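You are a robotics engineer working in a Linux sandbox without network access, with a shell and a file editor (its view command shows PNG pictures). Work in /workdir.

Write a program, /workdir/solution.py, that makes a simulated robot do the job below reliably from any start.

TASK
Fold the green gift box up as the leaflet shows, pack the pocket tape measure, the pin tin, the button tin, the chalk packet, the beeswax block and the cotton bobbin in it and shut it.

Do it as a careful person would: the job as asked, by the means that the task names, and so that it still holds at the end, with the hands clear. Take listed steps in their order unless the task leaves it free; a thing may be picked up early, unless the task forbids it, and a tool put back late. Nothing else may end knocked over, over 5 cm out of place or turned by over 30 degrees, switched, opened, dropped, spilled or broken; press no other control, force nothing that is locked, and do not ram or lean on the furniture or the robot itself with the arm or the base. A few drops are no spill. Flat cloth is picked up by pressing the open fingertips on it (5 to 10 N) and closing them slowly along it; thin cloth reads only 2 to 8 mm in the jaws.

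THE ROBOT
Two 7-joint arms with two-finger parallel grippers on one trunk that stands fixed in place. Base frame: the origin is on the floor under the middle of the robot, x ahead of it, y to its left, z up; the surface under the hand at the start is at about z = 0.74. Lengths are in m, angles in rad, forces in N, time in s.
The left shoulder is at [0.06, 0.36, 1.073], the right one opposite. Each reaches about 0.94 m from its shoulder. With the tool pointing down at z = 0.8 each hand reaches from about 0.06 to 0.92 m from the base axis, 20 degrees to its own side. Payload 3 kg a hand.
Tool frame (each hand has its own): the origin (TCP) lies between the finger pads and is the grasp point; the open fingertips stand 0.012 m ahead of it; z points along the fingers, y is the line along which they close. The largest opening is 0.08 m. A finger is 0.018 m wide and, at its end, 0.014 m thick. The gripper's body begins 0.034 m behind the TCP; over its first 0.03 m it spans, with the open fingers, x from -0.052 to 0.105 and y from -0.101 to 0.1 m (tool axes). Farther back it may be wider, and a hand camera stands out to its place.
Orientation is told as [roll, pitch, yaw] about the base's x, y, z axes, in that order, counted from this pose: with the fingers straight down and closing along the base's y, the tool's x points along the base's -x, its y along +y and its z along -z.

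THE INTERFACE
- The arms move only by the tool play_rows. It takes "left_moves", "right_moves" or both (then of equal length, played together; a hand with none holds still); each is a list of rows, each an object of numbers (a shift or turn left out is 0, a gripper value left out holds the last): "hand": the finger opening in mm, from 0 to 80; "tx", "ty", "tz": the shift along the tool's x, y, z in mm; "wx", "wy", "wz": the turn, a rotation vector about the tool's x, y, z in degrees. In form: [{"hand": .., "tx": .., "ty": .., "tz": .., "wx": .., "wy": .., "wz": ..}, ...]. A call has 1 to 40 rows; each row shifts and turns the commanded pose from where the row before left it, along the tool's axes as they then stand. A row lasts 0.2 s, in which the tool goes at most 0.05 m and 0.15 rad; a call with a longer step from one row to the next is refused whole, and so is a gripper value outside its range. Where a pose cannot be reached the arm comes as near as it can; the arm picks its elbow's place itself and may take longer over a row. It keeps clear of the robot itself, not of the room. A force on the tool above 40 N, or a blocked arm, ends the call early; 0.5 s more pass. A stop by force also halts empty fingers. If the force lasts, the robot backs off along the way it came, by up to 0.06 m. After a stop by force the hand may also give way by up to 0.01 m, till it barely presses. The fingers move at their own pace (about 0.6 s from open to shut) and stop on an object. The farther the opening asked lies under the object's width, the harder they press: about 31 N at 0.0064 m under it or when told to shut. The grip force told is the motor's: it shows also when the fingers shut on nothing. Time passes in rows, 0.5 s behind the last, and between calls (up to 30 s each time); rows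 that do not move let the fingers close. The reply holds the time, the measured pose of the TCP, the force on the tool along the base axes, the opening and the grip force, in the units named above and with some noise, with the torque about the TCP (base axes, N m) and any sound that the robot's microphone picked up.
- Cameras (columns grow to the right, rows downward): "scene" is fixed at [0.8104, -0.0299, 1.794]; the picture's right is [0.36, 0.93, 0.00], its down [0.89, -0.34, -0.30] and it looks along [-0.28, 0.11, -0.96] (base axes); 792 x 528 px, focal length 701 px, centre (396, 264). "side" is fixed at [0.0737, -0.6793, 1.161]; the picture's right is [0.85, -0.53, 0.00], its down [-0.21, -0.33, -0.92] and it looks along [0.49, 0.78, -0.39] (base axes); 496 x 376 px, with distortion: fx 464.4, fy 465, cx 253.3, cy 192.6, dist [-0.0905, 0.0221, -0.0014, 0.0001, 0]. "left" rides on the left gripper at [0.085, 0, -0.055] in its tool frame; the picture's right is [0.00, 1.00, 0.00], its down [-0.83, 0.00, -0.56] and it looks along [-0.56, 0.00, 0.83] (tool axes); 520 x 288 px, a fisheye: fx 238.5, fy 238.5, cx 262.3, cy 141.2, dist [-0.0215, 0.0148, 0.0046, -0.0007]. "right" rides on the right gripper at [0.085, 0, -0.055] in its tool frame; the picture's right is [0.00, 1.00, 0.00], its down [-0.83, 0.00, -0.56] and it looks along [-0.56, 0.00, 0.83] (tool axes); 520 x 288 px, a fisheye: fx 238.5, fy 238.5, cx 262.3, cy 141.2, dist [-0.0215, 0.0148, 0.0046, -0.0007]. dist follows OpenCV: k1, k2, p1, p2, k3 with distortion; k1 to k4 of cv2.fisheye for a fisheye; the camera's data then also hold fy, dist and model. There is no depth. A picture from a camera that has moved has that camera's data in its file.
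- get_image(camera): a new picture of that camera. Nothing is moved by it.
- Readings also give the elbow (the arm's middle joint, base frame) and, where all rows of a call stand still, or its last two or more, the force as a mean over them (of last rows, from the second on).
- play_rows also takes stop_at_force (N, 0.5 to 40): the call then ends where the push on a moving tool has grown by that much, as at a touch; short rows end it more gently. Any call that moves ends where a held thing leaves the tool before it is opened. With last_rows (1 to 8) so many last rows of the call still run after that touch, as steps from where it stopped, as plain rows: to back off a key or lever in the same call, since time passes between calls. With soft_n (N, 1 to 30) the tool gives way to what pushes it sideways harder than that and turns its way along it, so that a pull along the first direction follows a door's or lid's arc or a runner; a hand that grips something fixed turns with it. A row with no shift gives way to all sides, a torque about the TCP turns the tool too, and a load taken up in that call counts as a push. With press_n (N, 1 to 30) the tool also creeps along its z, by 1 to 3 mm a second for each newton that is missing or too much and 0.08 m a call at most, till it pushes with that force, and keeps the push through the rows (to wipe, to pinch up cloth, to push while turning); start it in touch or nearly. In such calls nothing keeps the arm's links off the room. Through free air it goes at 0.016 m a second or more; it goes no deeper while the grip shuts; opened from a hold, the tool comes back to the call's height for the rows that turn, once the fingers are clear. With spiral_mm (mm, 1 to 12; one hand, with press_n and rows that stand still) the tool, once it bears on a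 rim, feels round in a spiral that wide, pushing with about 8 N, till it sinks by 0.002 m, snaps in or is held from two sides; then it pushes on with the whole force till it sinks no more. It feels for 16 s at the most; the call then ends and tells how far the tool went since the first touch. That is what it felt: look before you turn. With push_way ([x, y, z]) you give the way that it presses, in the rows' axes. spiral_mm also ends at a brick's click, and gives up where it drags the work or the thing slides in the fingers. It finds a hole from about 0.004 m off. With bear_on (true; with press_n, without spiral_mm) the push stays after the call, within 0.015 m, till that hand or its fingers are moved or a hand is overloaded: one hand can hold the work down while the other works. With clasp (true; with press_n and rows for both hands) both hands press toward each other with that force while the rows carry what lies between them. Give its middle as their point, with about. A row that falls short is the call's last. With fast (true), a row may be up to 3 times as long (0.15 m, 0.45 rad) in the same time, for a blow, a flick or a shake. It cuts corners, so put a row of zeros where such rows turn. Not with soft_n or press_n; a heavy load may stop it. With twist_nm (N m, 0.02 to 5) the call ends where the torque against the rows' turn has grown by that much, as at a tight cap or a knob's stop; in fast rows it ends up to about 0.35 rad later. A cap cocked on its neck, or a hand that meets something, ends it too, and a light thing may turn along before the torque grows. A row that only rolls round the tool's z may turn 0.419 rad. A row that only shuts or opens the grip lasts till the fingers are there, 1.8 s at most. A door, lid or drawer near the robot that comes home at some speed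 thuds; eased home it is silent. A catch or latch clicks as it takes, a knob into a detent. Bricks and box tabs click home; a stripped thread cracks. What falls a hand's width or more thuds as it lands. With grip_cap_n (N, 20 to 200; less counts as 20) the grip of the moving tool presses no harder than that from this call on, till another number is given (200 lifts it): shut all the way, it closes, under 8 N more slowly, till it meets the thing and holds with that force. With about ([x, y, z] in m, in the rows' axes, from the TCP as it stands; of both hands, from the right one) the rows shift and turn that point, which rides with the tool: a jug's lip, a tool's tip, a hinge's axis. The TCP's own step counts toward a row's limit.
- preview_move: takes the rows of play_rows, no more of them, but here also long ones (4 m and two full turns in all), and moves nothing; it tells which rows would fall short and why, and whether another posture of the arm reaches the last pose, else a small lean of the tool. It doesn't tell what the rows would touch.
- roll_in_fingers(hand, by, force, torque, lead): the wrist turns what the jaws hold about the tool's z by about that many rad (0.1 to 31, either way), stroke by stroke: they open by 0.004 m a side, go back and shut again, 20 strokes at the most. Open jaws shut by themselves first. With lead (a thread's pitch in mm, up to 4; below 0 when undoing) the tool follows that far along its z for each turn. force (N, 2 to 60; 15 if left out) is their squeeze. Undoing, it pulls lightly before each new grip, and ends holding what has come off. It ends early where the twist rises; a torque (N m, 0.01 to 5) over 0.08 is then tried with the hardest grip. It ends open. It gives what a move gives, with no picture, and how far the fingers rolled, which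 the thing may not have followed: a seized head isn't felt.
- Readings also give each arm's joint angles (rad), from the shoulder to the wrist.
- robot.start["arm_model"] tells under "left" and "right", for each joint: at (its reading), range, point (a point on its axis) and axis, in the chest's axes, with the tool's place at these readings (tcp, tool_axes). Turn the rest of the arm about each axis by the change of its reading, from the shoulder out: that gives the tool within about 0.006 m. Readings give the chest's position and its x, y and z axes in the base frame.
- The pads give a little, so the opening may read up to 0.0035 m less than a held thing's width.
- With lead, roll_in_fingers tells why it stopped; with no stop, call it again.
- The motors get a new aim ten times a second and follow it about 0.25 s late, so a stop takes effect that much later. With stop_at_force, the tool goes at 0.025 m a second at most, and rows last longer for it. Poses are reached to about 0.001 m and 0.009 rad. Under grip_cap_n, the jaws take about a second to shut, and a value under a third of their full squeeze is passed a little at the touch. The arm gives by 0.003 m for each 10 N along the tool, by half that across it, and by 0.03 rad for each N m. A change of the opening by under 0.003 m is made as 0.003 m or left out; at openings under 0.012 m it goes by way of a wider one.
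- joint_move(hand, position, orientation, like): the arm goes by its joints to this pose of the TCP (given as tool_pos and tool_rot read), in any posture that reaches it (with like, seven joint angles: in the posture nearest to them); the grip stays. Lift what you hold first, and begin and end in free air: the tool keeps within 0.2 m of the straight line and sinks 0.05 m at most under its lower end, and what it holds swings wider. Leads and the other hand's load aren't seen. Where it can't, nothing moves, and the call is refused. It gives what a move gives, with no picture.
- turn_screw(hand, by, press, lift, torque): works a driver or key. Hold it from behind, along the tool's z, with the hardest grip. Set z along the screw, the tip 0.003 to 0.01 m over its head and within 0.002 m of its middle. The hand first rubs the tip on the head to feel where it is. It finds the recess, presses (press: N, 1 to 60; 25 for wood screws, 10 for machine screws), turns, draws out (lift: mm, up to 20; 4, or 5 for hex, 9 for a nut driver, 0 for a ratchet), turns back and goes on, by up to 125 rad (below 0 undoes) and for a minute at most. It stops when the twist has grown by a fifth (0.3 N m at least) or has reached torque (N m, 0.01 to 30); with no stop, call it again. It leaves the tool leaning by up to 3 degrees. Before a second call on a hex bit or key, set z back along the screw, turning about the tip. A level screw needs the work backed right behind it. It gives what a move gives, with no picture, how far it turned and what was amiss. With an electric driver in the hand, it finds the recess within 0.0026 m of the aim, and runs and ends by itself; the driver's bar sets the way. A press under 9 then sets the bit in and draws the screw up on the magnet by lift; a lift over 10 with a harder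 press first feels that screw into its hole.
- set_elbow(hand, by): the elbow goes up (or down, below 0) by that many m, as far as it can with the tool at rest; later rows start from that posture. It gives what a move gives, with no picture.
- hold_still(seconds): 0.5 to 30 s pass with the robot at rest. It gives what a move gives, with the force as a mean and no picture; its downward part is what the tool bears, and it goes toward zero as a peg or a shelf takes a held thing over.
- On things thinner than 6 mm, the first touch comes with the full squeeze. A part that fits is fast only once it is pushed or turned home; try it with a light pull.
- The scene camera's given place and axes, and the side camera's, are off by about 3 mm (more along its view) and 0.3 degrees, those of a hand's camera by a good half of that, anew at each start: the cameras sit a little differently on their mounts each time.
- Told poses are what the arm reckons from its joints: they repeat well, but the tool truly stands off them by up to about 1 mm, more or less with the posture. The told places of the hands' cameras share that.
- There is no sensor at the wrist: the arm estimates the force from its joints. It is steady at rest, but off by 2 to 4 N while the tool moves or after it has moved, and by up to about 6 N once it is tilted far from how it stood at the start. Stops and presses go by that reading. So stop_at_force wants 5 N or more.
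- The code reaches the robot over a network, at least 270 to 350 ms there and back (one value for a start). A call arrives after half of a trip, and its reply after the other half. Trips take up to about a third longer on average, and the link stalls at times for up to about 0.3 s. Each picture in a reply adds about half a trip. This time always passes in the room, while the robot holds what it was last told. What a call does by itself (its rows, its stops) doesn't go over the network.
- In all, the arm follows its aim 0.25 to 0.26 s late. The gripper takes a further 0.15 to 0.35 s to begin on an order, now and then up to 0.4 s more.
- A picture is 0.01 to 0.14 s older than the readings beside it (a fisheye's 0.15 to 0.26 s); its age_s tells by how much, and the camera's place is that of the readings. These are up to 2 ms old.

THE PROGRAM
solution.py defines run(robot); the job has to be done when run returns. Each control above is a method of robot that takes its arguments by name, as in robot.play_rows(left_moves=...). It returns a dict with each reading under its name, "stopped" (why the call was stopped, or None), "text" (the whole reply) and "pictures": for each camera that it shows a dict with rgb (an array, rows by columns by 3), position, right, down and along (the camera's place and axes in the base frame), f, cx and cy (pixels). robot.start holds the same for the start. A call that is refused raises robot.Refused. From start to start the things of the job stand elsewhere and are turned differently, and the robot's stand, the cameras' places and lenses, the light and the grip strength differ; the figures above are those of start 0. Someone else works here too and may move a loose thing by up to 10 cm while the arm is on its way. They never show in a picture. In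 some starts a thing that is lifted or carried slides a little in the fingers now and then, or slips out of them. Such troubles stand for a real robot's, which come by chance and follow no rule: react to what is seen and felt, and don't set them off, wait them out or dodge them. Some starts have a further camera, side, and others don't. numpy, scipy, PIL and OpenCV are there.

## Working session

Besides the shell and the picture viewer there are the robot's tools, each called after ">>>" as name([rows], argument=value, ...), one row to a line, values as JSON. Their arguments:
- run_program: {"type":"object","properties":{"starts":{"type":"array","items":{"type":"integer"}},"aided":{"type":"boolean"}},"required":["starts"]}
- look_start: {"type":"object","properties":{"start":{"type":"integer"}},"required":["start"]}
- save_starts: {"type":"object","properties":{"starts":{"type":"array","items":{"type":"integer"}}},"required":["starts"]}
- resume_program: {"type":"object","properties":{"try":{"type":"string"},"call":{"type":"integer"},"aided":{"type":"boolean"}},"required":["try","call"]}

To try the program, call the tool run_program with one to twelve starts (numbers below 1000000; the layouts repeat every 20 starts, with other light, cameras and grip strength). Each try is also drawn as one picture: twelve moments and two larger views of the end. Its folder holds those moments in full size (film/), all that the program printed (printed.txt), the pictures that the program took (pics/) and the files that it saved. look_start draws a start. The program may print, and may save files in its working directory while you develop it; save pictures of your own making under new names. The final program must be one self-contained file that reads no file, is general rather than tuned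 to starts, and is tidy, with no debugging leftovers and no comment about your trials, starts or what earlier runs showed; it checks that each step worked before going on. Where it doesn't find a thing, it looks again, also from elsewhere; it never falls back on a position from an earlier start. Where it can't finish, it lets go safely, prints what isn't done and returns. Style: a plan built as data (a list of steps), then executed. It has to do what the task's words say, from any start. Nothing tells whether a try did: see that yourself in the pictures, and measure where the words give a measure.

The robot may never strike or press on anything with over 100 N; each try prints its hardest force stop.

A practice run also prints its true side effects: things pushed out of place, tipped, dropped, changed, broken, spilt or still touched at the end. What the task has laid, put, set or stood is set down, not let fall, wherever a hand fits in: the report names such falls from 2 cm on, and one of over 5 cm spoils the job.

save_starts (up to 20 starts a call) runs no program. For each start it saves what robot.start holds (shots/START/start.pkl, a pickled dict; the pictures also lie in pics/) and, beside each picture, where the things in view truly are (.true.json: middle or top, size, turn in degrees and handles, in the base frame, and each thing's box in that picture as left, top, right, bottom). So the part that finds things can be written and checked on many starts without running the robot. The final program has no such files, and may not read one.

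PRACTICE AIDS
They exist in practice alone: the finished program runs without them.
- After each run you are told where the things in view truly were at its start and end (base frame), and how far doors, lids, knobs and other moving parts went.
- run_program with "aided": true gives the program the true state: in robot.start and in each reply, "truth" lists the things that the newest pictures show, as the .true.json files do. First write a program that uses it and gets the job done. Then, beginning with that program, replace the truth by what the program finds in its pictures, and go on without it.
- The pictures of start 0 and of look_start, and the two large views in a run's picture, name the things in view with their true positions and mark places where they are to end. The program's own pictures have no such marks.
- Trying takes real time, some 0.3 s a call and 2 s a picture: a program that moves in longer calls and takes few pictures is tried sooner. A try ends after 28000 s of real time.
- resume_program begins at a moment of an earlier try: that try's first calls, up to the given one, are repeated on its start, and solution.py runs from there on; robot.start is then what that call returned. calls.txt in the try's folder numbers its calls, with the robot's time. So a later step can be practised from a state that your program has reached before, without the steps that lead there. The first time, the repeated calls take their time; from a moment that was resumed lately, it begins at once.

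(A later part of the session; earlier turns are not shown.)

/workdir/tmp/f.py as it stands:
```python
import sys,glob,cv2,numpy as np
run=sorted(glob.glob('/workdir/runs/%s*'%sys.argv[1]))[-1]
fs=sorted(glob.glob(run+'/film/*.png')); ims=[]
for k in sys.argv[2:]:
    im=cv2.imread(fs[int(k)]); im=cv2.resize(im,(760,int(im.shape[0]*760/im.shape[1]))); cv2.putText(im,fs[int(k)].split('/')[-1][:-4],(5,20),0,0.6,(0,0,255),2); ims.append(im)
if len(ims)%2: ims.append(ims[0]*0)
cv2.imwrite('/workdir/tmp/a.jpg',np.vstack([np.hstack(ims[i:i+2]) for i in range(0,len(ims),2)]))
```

>>> resume_program(try="047_start11", call=176, aided=true)

```text
start 11: the program ran to its end; ended at 479 s after 22 calls; force stops 0; side effects: gift box roll is still touched; picture: runs/050_start11/film.png
truly, at the start (base frame, m): green gift box middle [0.501, 0.095, 0.741], turned 2.0 degrees; pocket tape measure middle [0.587, -0.342, 0.749], turned -22.0 degrees; green gift box inside top [0.501, 0.097, 0.743], turned 2.0 degrees; pin tin middle [0.53, -0.19, 0.748], turned 149.0 degrees; button tin middle [0.464, -0.265, 0.749], turned -102.0 degrees; chalk packet middle [0.452, -0.161, 0.748], turned 87.0 degrees; beeswax block middle [0.666, -0.098, 0.749], turned 93.0 degrees; cotton bobbin middle [0.708, -0.276, 0.749], turned 39.0 degrees; green gift box right back ear middle [0.614, 0.205, 0.741], turned to 0.0 degrees (shut 90.0, open 0.0); green gift box right side middle [0.618, 0.099, 0.741], turned to 0.0 degrees (shut 90.0, open 0.0); green gift box back wall middle [0.497, 0.202, 0.741], turned to -0.0 degrees (shut 90.0, open 0.0); green gift box right lid wing middle [0.6, 0.31, 0.741], turned to 0.0 degrees (shut 90.0, open 0.0); green gift box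 right front ear middle [0.621, -0.008, 0.741], turned to -0.0 degrees (shut 90.0, open 0.0); green gift box lid middle [0.494, 0.304, 0.741], turned to 0.0 degrees (shut 90.0, open 0.0); green gift box front wall middle [0.504, -0.011, 0.741], turned to -0.0 degrees (shut 90.0, open 0.0); green gift box wall top middle [0.505, -0.04, 0.741], turned to -0.0 degrees (shut 90.0, open 0.0)
truly, at the end (base frame, m): green gift box middle [0.514, 0.097, 0.741], turned 2.0 degrees; pocket tape measure middle [0.587, -0.342, 0.749], turned -22.0 degrees; green gift box inside top [0.514, 0.098, 0.743], turned 2.0 degrees; pin tin middle [0.53, -0.19, 0.748], turned 149.0 degrees; button tin middle [0.464, -0.265, 0.749], turned -102.0 degrees; chalk packet middle [0.452, -0.161, 0.748], turned 87.0 degrees; beeswax block middle [0.666, -0.098, 0.749], turned 93.0 degrees; cotton bobbin middle [0.708, -0.276, 0.749], turned 39.0 degrees; green gift box wall top middle [0.517, 0.019, 0.792], turned to 85.6 degrees (shut 90.0, open 0.0); green gift box inner wall middle [0.517, 0.023, 0.767], turned to 93.6 degrees (shut 90.0, open 0.0); green gift box front wall middle [0.517, 0.015, 0.767], turned to 90.5 degrees (shut 90.0, open 0.0); green gift box right front ear middle [0.58, 0.021, 0.767], turned to 90.0 degrees (shut 90.0, open 0.0); green gift box left side middle [0.422, 0.093, 0.767], turned to 89.3 degrees (shut 90.0, open 0.0); green gift box right side middle [0.606, 0.1, 0.767], turned to 89.1 degrees (shut 90.0, open 0.0); green gift box left back ear middle [0.447, 0.175, 0.767], turned to 84.2 degrees (shut 90.0, open 0.0); green gift box right back ear middle [0.575, 0.181, 0.767], turned to 82.5 degrees (shut 90.0, open 0.0)
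truly, parts that move: green gift box right back ear turns from 90 (shut) to 0 (open) degrees: 0 at the start, 0 to 82.5 on the way, 82.5 at the end; green gift box right side turns from 90 (shut) to 0 (open) degrees: 0 at the start, 0 to 89.2 on the way, 89.1 at the end; green gift box back wall turns from 90 (shut) to 0 (open) degrees: -0 at the start, -0 to -0 on the way, -0 at the end; green gift box right lid wing turns from 90 (shut) to 0 (open) degrees: 0 at the start, 0 to 72.4 on the way, 72.4 at the end; green gift box right front ear turns from 90 (shut) to 0 (open) degrees: -0 at the start, -0 to 90.1 on the way, 90 at the end; green gift box lid turns from 90 (shut) to 0 (open) degrees: 0 at the start, 0 to 71.5 on the way, 71.5 at the end; green gift box front wall turns from 90 (shut) to 0 (open) degrees: -0 at the start, -0 to 90.5 on the way, 90.5 at the end; green gift box wall top turns from 90 (shut) to 0 (open) degrees: -0 at the start, -0 to 85.6 on the way, 85.6 at the end
0 B-1 L0 f108 w72 s89 [0, 3, 0] [0, -1, 17] [0.0, 0.0, 2.0]
5 B2 L4 f103 w72 s89 [1, 8, 1] [0, -1, 16] [-0.0, -1.0, 1.0]
15 B7 L10 f92 s89 s89 [1, 6, 2] [-2, 0, 17] [-0.0, -2.0, 1.0]
30 B13 L21 f82 s89 s89 [0, 4, 1] [-3, -1, 18] [-0.0, -2.0, 1.0]
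50 B26 L32 f81 s89 s89 [2, 1, 0] [-3, -2, 19] [-0.0, -2.0, 2.0]
70 B27 L41 f85 s89 s89 [-1, -1, 1] [-1, -1, 17] [1.0, -1.0, 2.0]
90 e82 e84 s89 s89 [1, 0, 1] [-1, -1, 18] [1.0, -1.0, 1.0]
rest B5 L11 f80 s89 s89 [-1, -1, 0] [-1, -1, 18] [1.0, -1.0, 1.0]
by B5 L11 f80 s89 s89 [-2, 0, 0] [-2, -1, 18] [0.0, 0.0, 1.0]
[ 17.  19. 138.] B-1 L42 f80 s89 s89 [-1, 11, 7] [-1, -1, 17] [-0.0, -1.0, 1.0]
[ 60  32 135] B18 L72 f80 s89 s89 [-1, 0, 0] [-1, -2, 17] [-0.0, -1.0, 1.0]
[ 75  38 135] e82 e84 s89 s89 [-1, 0, -1] [-1, -2, 17] [-0.0, -1.0, 1.0]
[ 85  43 135] e82 e84 s89 s89 [2, 1, -1] [-2, -2, 18] [-0.0, -1.0, 1.0]
[ 90  48 135] e82 e84 s89 s89 [1, 1, -1] [-1, -2, 17] [-0.0, -1.0, 1.0]
[ 91  55 135] e82 e84 s89 s89 [-1, -1, -1] [-1, -2, 17] [-0.0, -1.0, 1.0]
[ 91  62 135] e82 e84 s89 s89 [1, 0, 0] [-1, -2, 17] [-0.0, -1.0, 1.0]
[ 91  69 135] e82 e84 s89 s89 [1, 1, 0] [-1, -2, 17] [-0.0, -1.0, 1.0]
```

```bash
cd /workdir; ls; ls dev tmp runs | head -150; cat dev/lib0.py
```

```text
dev
pics
runs
shots
solution.py
start0
tmp
dev:
cam.py
e1.py
e10.py
e11.py
e12.py
e13.py
e14.py
e15.py
e16.py
e17.py
e18.py
e19.py
e2.py
e20.py
e21.py
e22.py
e23.py
e24.py
e25.py
e26.py
e27.py
e28.py
e29.py
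e3.py
e30.py
e31.py
e32.py
e4.py
e5.py
e6.py
e7.py
e7b.py
e8.py
e9.py
f1.py
f2.py
geo.py
kin.py
lib0.py
pre.py

runs:
002_start2
003_start2
004_start2
005_start2
006_start2
007_start2
008_start2
009_start2
010_start2
011_start2
012_start2
013_start2
014_start2
015_start2
016_start2
017_start2
018_start2
019_start2
020_start2
021_start11
022_start11
023_start11
024_start11
025_start11
026_start11
027_start11
028_start11
029_start0
029_start11
029_start19
030_start11
030_start19
031_start11
032_start11
033_start11
034_start11
035_start11
036_start11
037_start11
038_start11
039_start11
040_start11
041_start11
042_start11
043_start11
044_start11
045_start11
046_start11
047_start11
048_start11
049_start11
050_start11

tmp:
a.jpg
a.png
b.jpg
f.py
k1.py
k2.py
k3.py
k4.py
m0.jpg
m1.jpg
m2.jpg
m3.jpg
maps.py
mont.py
v.py
import numpy as np, cv2, pickle
from scipy.spatial.transform import Rotation as Rot
R0=np.diag([-1.,1.,-1.])
def rpy2R(r): return Rot.from_euler('xyz',r).as_matrix()@R0
def R2rpy(R): return Rot.from_matrix(R@R0).as_euler('xyz')
def ori(roll=0,pitch=0,yaw=0): return rpy2R(np.radians([roll,pitch,yaw]))
class Bot:
    def __init__(s,robot):
        s.r=robot; s.last=robot.start; s.cmd={}
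        for h in('left','right'): s.sync(h)
    def meas(s,h): return np.array(s.last[h+'_tool_pos']),rpy2R(s.last[h+'_tool_rot'])
    def sync(s,h): s.cmd[h]=s.meas(h)
    def row(s,a,b):
        t=a[1].T@(b[0]-a[0])*1000; w=np.degrees(Rot.from_matrix(a[1].T@b[1]).as_rotvec())
        return dict(zip(('tx','ty','tz','wx','wy','wz'),map(float,[*t,*w])))
    def line(s,a,b,v=0.04,w=0.13,n=None):
        rv=Rot.from_matrix(a[1].T@b[1]).as_rotvec()
        n=n or max(1,int(np.ceil(max(np.linalg.norm(b[0]-a[0])/v,np.linalg.norm(rv)/w))))
        return [(a[0]+(b[0]-a[0])*k/n,a[1]@Rot.from_rotvec(rv*k/n).as_matrix()) for k in range(1,n+1)]
    def play(s,paths,grip={},**kw):
        n=max(len(p) for p in paths.values())
        for i in range(0,n,40):
            args={}
            for h,p in paths.items():
                p=(list(p)+[p[-1]]*(n-len(p)))[i:i+40]; rows=[]
                for q in p:
                    r=s.row(s.cmd[h],q); s.cmd[h]=q[:2]
                    if len(q)>2: r['hand']=float(q[2])
                    rows.append(r)
                if h in grip and i==0: rows[0]['hand']=grip[h]
                args[h+'_moves']=rows
            s.last=s.r.play_rows(**args,**kw)
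            if s.last['stopped']:
                for h in ('left','right'): s.sync(h)
                break
        return s.last
    def go(s,h,p,R=None,grip=None,v=0.04,w=0.13,**kw):
        R=s.cmd[h][1] if R is None else R
        return s.play({h:s.line(s.cmd[h],(np.array(p,float),R),v,w)},{} if grip is None else {h:grip},**kw)
    def pic(s,c):
        r=s.r.get_image(camera=c); s.picr=r; return r['pictures'][c]
def Rz(a): return Rot.from_euler('z',a,degrees=True).as_matrix()
class Box:
    def __init__(s,c,yaw): s.c=np.array([c[0],c[1],0.74]); s.R=Rz(yaw)
    def P(s,x,y,z): return s.c+s.R@np.array([x,y,z])/1000
    def O(s,*a): return s.R@ori(*a)
    def inv(s,p): return s.R.T@(np.array(p)-s.c)*1000
    def tip(s,x,y,z,R,off=(0,0,12)):
        R=s.R@R
        return (s.P(x,y,z)-R@np.array(off)/1000,R)
SH={'left side':'LS','right side':'RS','left front ear':'LFE','right front ear':'RFE','left back ear':'LBE','right back ear':'RBE','front wall':'FW','wall top':'WT','inner wall':'IW','back wall':'BW','lid':'LID','left lid wing':'LW','right lid wing':'RW','lid flap':'FL'}
def tr(r):
    o=[]
    for t in r.get('truth') or []:
        n=t['name']
        if n=='green gift box': o.insert(0,f"box{np.round(np.array(t['centre'])*1000).astype(int).tolist()}y{t['yaw']:.0f}t{t['tilt']}")
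        elif 'now' in t and abs(t['now'])>2.5: o.append(f"{SH[n[15:]]}={t['now']:.0f}")
    return ' '.join(o)
def show(b,B,tag,hs=('left','right')):
    r=b.last
    print(tag,*[f"{h[0].upper()}{np.round(B.inv(r[h+'_tool_pos']),1).tolist()}F{np.round(B.R.T@r[h+'_force']).astype(int).tolist()}w{r[h+'_grip_width']*1000:.0f}".replace(' ','') for h in hs],tr(r),(r['stopped'] or '')[:70],*[l for l in r['text'].split('\n') if 'sound' in l or 'click' in l or 'short' in l])
def T(r,n):
    for t in r['truth']:
        if t['name']==('green gift box '+n).strip(): return t
def ang(r,n):
    t=T(r,n); return t['now'] if t else np.nan
def Ry(a): return Rot.from_euler('y',a,degrees=True).as_matrix()
def Rx(a): return Rot.from_euler('x',a,degrees=True).as_matrix()
def Ry(a): return Rot.from_euler('y',a,degrees=True).as_matrix()
def Rx(a): return Rot.from_euler('x',a,degrees=True).as_matrix()
def O(psi,ax=0,ay=0): return Rx(ax)@Ry(ay)@ori(0,0,psi)
def box(b):
    t=T(b.last,''); return Box(t['centre'],t['yaw'])
def edge(a,r=50):
    a=np.radians(a); return r*np.cos(a)+1.5*np.sin(a),1.5+r*np.sin(a)-1.5*np.cos(a)
def path(b,h,poses,v=0.04,w=0.13,**kw):
    o=[]; cur=b.cmd[h]
    for p in poses:
        l=b.line(cur,p,v,w)
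        if len(p)>2: l[0]=(*l[0],p[2])
        o+=l; cur=p
    r=b.play({h:o},**kw)
    if r['stopped'] or 'short' in r['text']:
        print('!!',[l[:170] for l in r['text'].split('\n') if 'short' in l or 'stopped' in l]); b.sync(h)
    return r
def jaws(b,h,w): return b.play({h:[b.cmd[h]]*2},{h:w})
def up(b,h,dz=0.08,v=0.04): return path(b,h,[(b.cmd[h][0]+[0,0,dz],b.cmd[h][1])],v)
def press(b,h,pose,N):
    """pose(z) -> pose; returns z"""
    path(b,h,[pose(7)]); f0=b.last[h+'_force'][2]; z=3-N/3.5
    path(b,h,[pose(z)],v=0.0015)
    z-=(N-(b.last[h+'_force'][2]-f0))/2.6
    path(b,h,[pose(z)],v=0.0015); return z
def clamp(b,B,h,Y,N=24,X=0):
    s=1 if h=='left' else -1; R=O(-90*s,-18*s)
    pose=lambda z:B.tip(X,Y,z,R,(9,0,12))
    path(b,h,[(*pose(120),80)]); press(b,h,pose,N)
def jq(b,h): return np.round(b.last[h+'_joint angles'],1).tolist()
def see(b,cam='scene'):
    b.pic(cam); b.last={**b.last,'truth':b.picr['truth']}
def prelift(b,B,h,psi,hinge,out,L,nm,d=15,r0=-1,N=25,top=33):
    """hinge: point (X,Y) on the crease, out: unit vector toward the flap's edge, L flap length"""
    out=np.array(out,float); R0=O(psi); sg=np.sign(R0[:2,1]@out); ax=np.array([out[1],-out[0],0])
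    def pose(d,z,w,ro):
        return B.tip(*(np.array(hinge)-out*d),z,Rot.from_rotvec(ax*np.radians(ro)).as_matrix()@R0,(0,-sg*(w/2+14),12))
    def log(t=''):
        r=b.last; f=B.R.T@r[h+'_force']; c=T(r,'')
        return f"[{t} a{ang(r,nm):.1f} w{r[h+'_grip_width']*1000:.1f} g{r[h+'_grasp_force']:.0f} F{f[:2]@out:.0f},{f[2]:.0f} b{B.inv(c['centre'])[:2]@out:.0f}]"
    c=w=L+d-14+5
    path(b,h,[(*pose(d,90,w,r0),w),pose(d,7,w,r0)]); f0=b.last[h+'_force'][2]
    path(b,h,[pose(d,-0.5,w,r0)],v=0.0015); o=[log('light')]
    c-=7; jaws(b,h,c); o.append(log())
    z=-0.5-(N-(b.last[h+'_force'][2]-f0))/2.4
    path(b,h,[pose(d,z,w,r0)],v=0.002); o.append(log('press'))
    while b.last[h+'_grasp_force']<7 and c>w-20:
        c-=3; jaws(b,h,c); o.append(log())
    w1=b.last[h+'_grip_width']*1000; d-=(w-w1)/2; w=w1; cur=r0
    for ro in (5,17,top):
        path(b,h,[pose(d,z-min(r,12)/8,w,r) for r in np.linspace(cur,ro,9)[1:]]); o.append(log(ro)); cur=ro
    path(b,h,[pose(d,z,w,r) for r in (28,23,18,13)]); o.append(log('back'))
    jaws(b,h,c+8); path(b,h,[pose(d,12,w,13)],v=0.005); o.append(log('rel')); print(nm,*o)
    up(b,h,0.07)

def park(b):
    b.play({'left':b.line(b.cmd['left'],(np.array([0.42,0.50,1.0]),O(-90))),'right':b.line(b.cmd['right'],(np.array([0.42,-0.42,1.0]),O(90)))}); see(b)
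    print([SH.get(t['name'][15:],'') for t in b.last['truth']])
def need(b,*names,cams=('right','left','scene','side')):
    for c in cams:
        if all(T(b.last,n) for n in names): return
        see(b,c)
    print('missing',[n for n in names if not T(b.last,n)])
def clampf(b,B,h,X,Y,w=40,N=25,lean=18):
    s=1 if h=='left' else -1; R=O(-90*s,-lean*s)
    pose=lambda z:B.tip(X,Y,z,R,(9,0,12))
    path(b,h,[(*pose(120),w)]); press(b,h,pose,N)
```

```bash
cd /workdir; cat dev/f2.py; for f in e23 e27 e28 e29 e30 e32; do echo "#### $f"; cat dev/$f.py; done
```

```text
def rv(axis,deg): return Rot.from_rotvec(np.array(axis,float)*np.radians(deg)).as_matrix()
UP=np.array([0,0,1.])
def hand_R(cam):
    cam=np.array(cam,float); return np.column_stack([cam,np.cross(-UP,cam),-UP])
def flap(b,h,nm,hinge,out,L,a0,top,lean=18,pre=6.5,logs=(16,35,60,90,120),B=None,cam=None,ldir=None,detour=0.06,hold=0):
    B=B or box(b); out=np.array([*out,0.]); ey=np.array([0,1. if h=='left' else -1,0])
    cam=ey if cam is None else np.array([*cam,0.]); ldir=cam if ldir is None else np.array([*ldir,0.])
    R0=hand_R(cam); sg=np.sign(R0[:,1]@out); off=np.array([0,-sg*14,12])
    H=np.array([*hinge,0.])
    pose=lambda x,z,ln:B.tip(*(H+out*x+UP*z),rv(np.cross(UP,ldir),ln)@R0,off)
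    l0=lean if a0 else 0
    p=pose(L+8,75,lean); p0=b.cmd[h]; d=B.R@ey*detour
    path(b,h,[(p0[0]+d,p0[1],0),(p[0]+d,p[1]),p,pose(L+5,8 if a0 else 5,l0)]); need(b,'',nm,cams=(h,'scene')); f0=B.R.T@b.last[h+'_force']
    def st():
        p,Q=b.meas(h); return B.inv(p+Q@off/1000),B.R.T@b.last[h+'_force']-f0
    def log(t=''):
        p,f=st(); c=T(b.last,'')
        return f"[{t} a{ang(b.last,nm):.0f} z{p[2]:.0f} F{f@out:.0f},{f[2]:.0f} b{B.inv(c['centre'])@out:.0f},{c['centre'][2]*1000-741:.0f},{c['yaw']:.0f}]"
    o=[]
    if a0==0:
        path(b,h,[pose(L+3,-0.7,0),pose(L-pre,-0.7,0),pose(L-pre,0.7,0)],v=0.0015)
        o=[log()]
    def at(a,away=0):
        if a>90:
            x,z=edge(a,L-8); return pose(x,z+9*np.sin(np.radians(lean)),lean)
        x,z=edge(a,L)
        if a0: return pose(x+away,z-7,lean)
        return pose(x-np.interp(a,[0,12,35,60],[pre,pre+1.5,pre+1.5,2])+away,z+np.interp(a,[40,80],[0.7,-6]),np.interp(a,[1,9],[0,lean]))
    cur=a0
    if a0: path(b,h,[at(a0,6)],v=0.01)
    for t in (*[l for l in logs if a0<l<top-5],top):
        path(b,h,[at(a) for a in np.linspace(cur,t,int((t-cur)/(1.5 if t<17 else 3 if t<63 else 6))+2)[1:]]); cur=t; o.append(log(t))
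        if b.last['stopped'] or ang(b.last,nm)<t*0.3: print(nm,*o); raise SystemExit
    if hold: b.last=b.r.hold_still(seconds=hold)
    k=0.6*top-20; p=at(k,14); o.append(tr(b.last)[24:])
    path(b,h,[at(a,0 if a0 else 9*(1-(a-k)/(cur-k))) for a in np.arange(cur,k,-12)]+[p,(p[0]+[0,0,0.06],p[1])]); print(nm,*o,'REST',tr(b.last))
def ear(b,h,sx,sy,top=150,s=72,r=40,B=None):
    B=B or box(b); ey=np.array([0,sy,0.]); R=rv(np.cross(UP,ey),12)@hand_R(ey); z=25
    nm=('left','right')[sx>0]+(' front',' back')[sy>0]+' ear'
    def at(a,r=r): return B.tip(sx*(91.5+35/np.tan(np.radians(s))-r*np.sin(np.radians(a))),sy*(78.4+r*np.cos(np.radians(a))),z,R)
    p=at(-42); path(b,h,[(p[0]+[0,0,0.06],p[1],0),p]); need(b,'',nm,cams=(h,'scene')); o=[]; cur=-42
    for t in (30,75,top-25):
        path(b,h,[at(a) for a in np.linspace(cur,t,int((t-cur)/10)+2)[1:]]); cur=t; o.append(f"[{t} {tr(b.last)[24:]} F{np.round(b.last[h+'_force']).tolist()}]")
    p=at(35); path(b,h,[at(a) for a in np.arange(cur,40,-15)]+[p,(p[0]+[0,0,0.06],p[1])]); print(nm,*o,'REST',tr(b.last))
def unclamp(b,h): up(b,h,0.012,0.004); up(b,h,0.08)
def ear(b,h,sx,sy,top=150,s=74,B=None,logs=(15,40,90,120)):
    B=B or box(b); nm=('left','right')[sx>0]+(' front',' back')[sy>0]+' ear'
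    S=np.radians(s); u=np.array([sx*np.cos(S),0,np.sin(S)]); n=np.array([-sx*np.sin(S),0,np.cos(S)]); e=np.array([0,sy,0.])
    def at(a,away=0):
        r=np.interp(a,[50,110],[50,42]); A=np.radians(a); ln=np.interp(a,[40,130],[22,-4])
        d=e*np.cos(A)+n*np.sin(A); m=e*np.sin(A)-n*np.cos(A)
        R=Ry(sx*ln)@O(0); l=R.T@m; off=np.array([9*np.tanh(-l[0]*4),14*np.tanh(-l[1]*4),12])
        p=np.array([sx*91.5,sy*78.4,1.5])+u*np.interp(a,[30,90],[22,14])+d*r+m*(1.5+away)
        return B.tip(*p,R,off)
    p=at(0,22); path(b,h,[(p[0]+[0,0,0.06],p[1],0),p]); need(b,'',nm,cams=(h,'scene')); o=[]; cur=0
    for t in (*logs,top):
        path(b,h,[at(a) for a in np.linspace(cur,t,int((t-cur)/8)+2)]); cur=t; o.append(f"[{t} {tr(b.last)[22:]} F{np.round(b.last[h+'_force']).tolist()}]")
    b.last=b.r.hold_still(seconds=4)
    p=at(75,14); path(b,h,[at(a) for a in np.arange(cur,80,-15)]+[p,(p[0]+[0,0,0.06],p[1])]); print(nm,*o,'REST',tr(b.last))

def A3(b): return ' '.join(f"{k}{ang(b.last,n):.0f}" for k,n in (('F','front wall'),('T','wall top'),('I','inner wall'),('e','right front ear'),('e','left front ear'),('s','right side'),('s','left side')) if T(b.last,n))
def snd(b): return [l[:120] for l in b.last['text'].split('\n') if 'sound' in l or 'click' in l or 'heard' in l]
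def front(b,B,h='right',L=105.4,pre=4.5):
    def pose(y,z,ln=0,w=0): return (*B.tip(0,y,z,Ry(ln)@O(0),(0,14+w/2,12)),w)
    path(b,h,[pose(-195,90),pose(-192,5)]); need(b,'','front wall','wall top','inner wall',cams=('right','side','scene')); f0=B.R.T@b.last[h+'_force']
    def log(t):
        f=B.R.T@b.last[h+'_force']-f0; print(t,A3(b),f"F{f[1]:.0f},{f[2]:.0f} w{b.last[h+'_grip_width']*1000:.1f} g{b.last[h+'_grasp_force']:.0f}",np.round(B.inv(T(b.last,'')['centre'])).tolist(),*snd(b))
    path(b,h,[pose(-190,-0.7),pose(-187+pre,-0.7),pose(-187+pre,0.7)],v=0.0015)
    def at(a):
        x,z=edge(a,L); return pose(-81.6-x+np.interp(a,[0,10,40,60],[pre,pre+2,pre+2,2]),z+np.interp(a,[35,80],[0.7,-11]),np.interp(a,[0.5,4.5,55,80],[0,18,18,0]))
    cur=0
    for t in (6,40,80):
        path(b,h,[at(a) for a in np.linspace(cur,t,int((t-cur)/(0.7 if t<7 else 2.5))+2)[1:]]); cur=t
    W=46
    path(b,h,[pose(-98,94,0,W)],v=0.01)
    for y,z in ((-72,94),(-55,87),(-41,76),(-33,64),(-36,57)):
        path(b,h,[pose(y,z,0,W)],v=0.005); log((y,z))
    for y,z,w in ((-38,46,40),(-42,37,33),(-49,30,25),(-53,30,20),(-56,33,16),(-58,35,12),(-59.5,35,8)):
        path(b,h,[pose(y,z,0,w)],v=0.002); log((y,z,w))
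        if b.last['stopped']: return
    b.last=b.r.hold_still(seconds=3); log('hold')
    jaws(b,h,40); log('open'); up(b,h,0.1); log('up')
def hold(b,B,h,X,Y,w,N=25,lean=18,z0=0):
    s=1 if h=='left' else -1; R=O(-90*s,-lean*s)
    pose=lambda z:B.tip(X,Y,z+z0,R,(9 if lean>3 else 0,0,12))
    p=pose(120-z0); c=b.cmd[h]
    path(b,h,[(np.r_[c[0][:2],max(c[0][2],p[0][2])],c[1],w),p]); press(b,h,pose,N)
def away(b,h,B,Y=None):
    s=1 if h=='left' else -1; c=b.cmd[h]; p=B.P(0,Y or (420 if s>0 else -200),160)
    path(b,h,[(np.r_[c[0][:2],max(c[0][2],p[2])],c[1]),(p,c[1])])

def press(b,h,pose,N):
    path(b,h,[pose(4.5)]); R=b.cmd[h][1]; t=b.last['time']
    b.last=b.r.play_rows(**{h+'_moves':[{'tz':0.0}]*8},press_n=N,bear_on=True,push_way=(R.T@[0,0,-1.]).tolist()); b.sync(h)
    print('press',h,np.round(b.last[h+'_force']).tolist(),np.round((b.cmd[h][0]-pose(0)[0])*1000,1).tolist(),round(b.last['time']-t,1),b.last['stopped'] or '')
def unclamp(b,h):
    b.sync(h); p=b.cmd[h][0]; up(b,h,0.012,0.004); print('unclamp',np.round((b.meas(h)[0]-p)*1000,1).tolist(),np.round(b.last[h+'_force']).tolist()); b.sync(h); up(b,h,0.08)
def unclamp(b,h):
    b.sync(h); up(b,h,0.02,0.006); b.sync(h); up(b,h,0.07)
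def A4(b): return ' '.join(f"{k}{ang(b.last,n):.0f}" for k,n in (('B','back wall'),('L','lid'),('f','lid flap'),('w','right lid wing'),('w','left lid wing'),('e','right back ear'),('e','left back ear'),('s','right side'),('s','left side')) if T(b.last,n))
def log4(b,B,t):
    c=T(b.last,''); print(t,A4(b),*[np.round(B.R.T@b.last[h+'_force']).astype(int).tolist() for h in('left','right')],np.round(B.inv(c['centre'])).tolist() if c else '',*snd(b))
def backwall(b,B,h='left',L=204.3,pre=3.5):
    def pose(y,z,ln=0): return (*B.tip(0,y,z,Ry(ln)@O(0),(0,-14,12)),0)
    path(b,h,[pose(305,70),pose(305,6)]); need(b,'','back wall','lid','lid flap',cams=('scene','left','side'))
    path(b,h,[pose(290,1),pose(286-pre,1)],v=0.003); log4(b,B,0)
    def at(a):
        x,z=edge(a,L); return pose(81.7+x-np.interp(a,[0,8,40,60],[pre,pre+2,pre+2,2]),z+np.interp(a,[30,80],[1,-18]))
    cur=0
    for t in (5,20,45,70,92):
        path(b,h,[at(a) for a in np.linspace(cur,t,int((t-cur)/(0.7 if t<7 else 2.5))+2)[1:]]); cur=t; log4(b,B,t)
    b.last=b.r.hold_still(seconds=5)
    path(b,h,[at(a) for a in np.arange(90,30,-5)]); p=b.cmd[h]
    path(b,h,[(p[0]+B.R@[0,0.04,0],p[1])],v=0.01); log4(b,B,'rest'); up(b,h,0.12)
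def A4(b):
    o=' '.join(f"{k}{ang(b.last,n):.0f}" for k,n in (('L','lid'),('f','lid flap'),('w','right lid wing'),('w','left lid wing'),('e','right back ear'),('e','left back ear'),('s','right side'),('s','left side')) if T(b.last,n))
    t=T(b.last,'lid')
    if t: p=box(b).inv(t['pivot']); o=f"B{np.degrees(np.arctan2(p[2]-1.5,p[1]-81.7)):.0f} "+o
    return o
def lp(B,y,z,yaw=0,ln=0,x=0):
    R=Rx(-ln)@O(yaw); l=R.T@[0,-1,0]
    return (*B.tip(x,y,z,R,(9*np.tanh(l[0]*3),14*np.tanh(l[1]*3),12)),0)
def backwall(b,B,h='left'):
    path(b,h,[lp(B,305,70),lp(B,305,6)]); need(b,'','lid','lid flap',cams=('scene','left','side'))
    path(b,h,[lp(B,290,1),lp(B,282.5,1)],v=0.003); log4(b,B,0)
    path(b,h,[lp(B,281,8),lp(B,279.5,20)],v=0.0025); log4(b,B,0)
    for q in ((275,42),(262,77),(240,108),(207,134),(170,148),(130,154),(112,157,-45,10),(100,155,-90,25),(78,122,-90,25),(58,92,-90,25)):
        path(b,h,[lp(B,*q)],v=0.008); log4(b,B,q)
    b.last=b.r.hold_still(seconds=5); b.pic('side')
    for q in ((70,130,-90,25),(100,160,-90,25),(160,160,-90,25),(230,140,-90,25)):
        path(b,h,[lp(B,*q)],v=0.012); log4(b,B,q)
def fk(t1,t2,d,o=1.5):
    a,c=np.radians([t1,t1+t2]); return 81.7+50*np.cos(a)+d*np.cos(c)+o*np.sin(c),1.5+50*np.sin(a)+d*np.sin(c)-o*np.cos(c)
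def backwall(b,B,h='left'):
    path(b,h,[lp(B,305,70),lp(B,305,6)]); need(b,'','lid','lid flap',cams=('scene','left','side'))
    path(b,h,[lp(B,290,1),lp(B,282.5,1)],v=0.003); log4(b,B,0)
    def at(a):
        r=np.interp(a,[0,6,30,85],[200.8,199,197.5,193]); return lp(B,81.7+r*np.cos(np.radians(a)),1+r*np.sin(np.radians(a)))
    cur=0
    for t in (5,15,30,50,70,90):
        path(b,h,[at(a) for a in np.linspace(cur,t,int((t-cur)/(0.7 if t<7 else 2.5))+2)[1:]]); cur=t; log4(b,B,t)
    b.last=b.r.hold_still(seconds=5)
    path(b,h,[at(a) for a in np.arange(85,55,-5)]+[lp(B,260,140)]); log4(b,B,'rest')
#### e23
def run(robot):
    b=Bot(robot); B=box(b)
    path(b,'right',[(B.P(-100,-150,200),O(90))])
    clampf(b,B,'left',0,50,w=80,N=28)
    flap(b,'right','right side',(91.5,-55),(1,0),50,0,62)
    flap(b,'right','left side',(-91.5,-55),(-1,0),50,0,62)
    unclamp(b,'left'); clamp(b,box(b),'left',152,N=26)
    flap(b,'right','left side',(-91.5,0),(-1,0),50,22,148)
    flap(b,'right','right side',(91.5,0),(1,0),50,22,145)
    ear(b,'right',1,-1,top=150); ear(b,'right',-1,-1)
    path(b,'right',[(box(b).P(0,-250,200),O(0))]); b.pic('side')
#### e27
def run(robot):
    b=Bot(robot); see(b,'right'); B=box(b)
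    front(b,box(b))
    see(b,'right'); show(b,B,'end')
#### e28
def run(robot):
    b=Bot(robot); see(b,'right'); B=box(b); h='right'
    def pose(y,z,w): return (*B.tip(0,y,z,O(0),(0,14+w/2,12)),w)
    def log(t):
        f=B.R.T@b.last[h+'_force']; print(t,A3(b),f"F{f[1]:.0f},{f[2]:.0f} w{b.last[h+'_grip_width']*1000:.1f} g{b.last[h+'_grasp_force']:.0f}",np.round(B.inv(T(b.last,'')['centre'])).tolist(),*snd(b))
    for y,z,w in ((-47,22,27),(-46,14,28),(-48,12,26),(-52,13,21),(-56,14,16),(-60,15,8),(-64,15,0),(-64,18,0),(-64,21,0),(-64,24,0)):
        path(b,h,[pose(y,z,w)],v=0.002); log((y,z,w))
        if (y,z)==(-64,15): b.pic('left'); b.pic('right')
        if b.last['stopped']: return
    b.last=b.r.hold_still(seconds=3); log('hold')
    jaws(b,h,40); log('open'); up(b,h,0.1); log('up')
#### e29
def run(robot):
    b=Bot(robot); see(b,'right'); B=box(b); h='right'
    def pose(z): return (*B.tip(0,-77,z,O(0)),0)
    def log(t):
        f=B.R.T@b.last[h+'_force']; print(t,A3(b),f"F{f[1]:.0f},{f[2]:.0f}",np.round(B.inv(T(b.last,'')['centre'])).tolist(),*snd(b))
    path(b,h,[pose(65)])
    for z in (55,53,51,49,47,45):
        path(b,h,[pose(z)],v=0.002); log(z)
    print(b.last['text'][-400:],[k for k in b.last if 'left' not in k and 'right' not in k])
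    b.last=b.r.hold_still(seconds=4); log('hold')
    up(b,h,0.06); log('up'); b.pic('right'); b.pic('side')
    b.last=b.r.hold_still(seconds=10); log('hold')
#### e30
def run(robot):
    b=Bot(robot); see(b,'right'); B=box(b)
    hold(b,B,'right',0,-79,70,N=18,lean=22,z0=50)
    unclamp(b,'left'); path(b,'left',[(B.P(0,200,150),O(0))])
    ear(b,'left',-1,1,top=140,s=89,logs=(90,)); ear(b,'left',1,1,top=140,s=89,logs=(90,))
    path(b,'left',[(B.P(25,220,150),O(-90))])
    hold(b,box(b),'left',25,272,80,N=27); unclamp(b,'right')
    path(b,'right',[(B.P(-140,60,150),O(90))])
    flap(b,'right','left lid wing',(-87.2,198),(-1,0),41.8,0,135,lean=12,hold=5,detour=0)
    path(b,'right',[(B.P(-60,100,150),O(90))]); unclamp(b,'left'); away(b,'left',B)
    hold(b,box(b),'right',-20,162,70,N=28,lean=0)
    path(b,'left',[(B.P(140,330,130),O(-90))])
    flap(b,'left','right lid wing',(87.2,250),(1,0),41.8,0,135,hold=5,detour=0)
    path(b,'left',[(B.P(40,350,130),O(-90)),(B.P(40,360,130),O(0))])
    flap(b,'left','lid flap',(35,284.5),(0,1),41.5,0,55,hold=3,detour=0,cam=(-1,0),ldir=(1,0))
    unclamp(b,'right'); hold(b,box(b),'right',0,-79,70,N=18,lean=22,z0=50)
    flap(b,'left','lid flap',(0,284.5),(0,1),41.5,25,140,hold=5,detour=0,cam=(-1,0),ldir=(1,0),lean=0)
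    b.pic('side')
#### e32
def run(robot):
    b=Bot(robot); see(b,'scene'); B=box(b); h='left'
    backwall(b,B); B=box(b); t=T(b.last,'lid'); p=B.inv(t['pivot']); t1=np.degrees(np.arctan2(p[2]-1.5,p[1]-81.7)); t2=t['now']
    y,z=fk(t1,t2,153)
    path(b,h,[lp(B,y+45,z+10,-90,25),lp(B,y+20,z-22,-90,25)]); log4(b,B,'by')
    for q in ((t1+12,t2+8,138),(60,32,135),(75,38,135),(85,43,135),(90,48,135),(91,55,135),(91,62,135),(91,69,135)):
        path(b,h,[lp(B,*fk(*q),-90,25)],v=0.006); log4(b,B,np.round(q))
    b.pic('side'); b.pic('scene')
```

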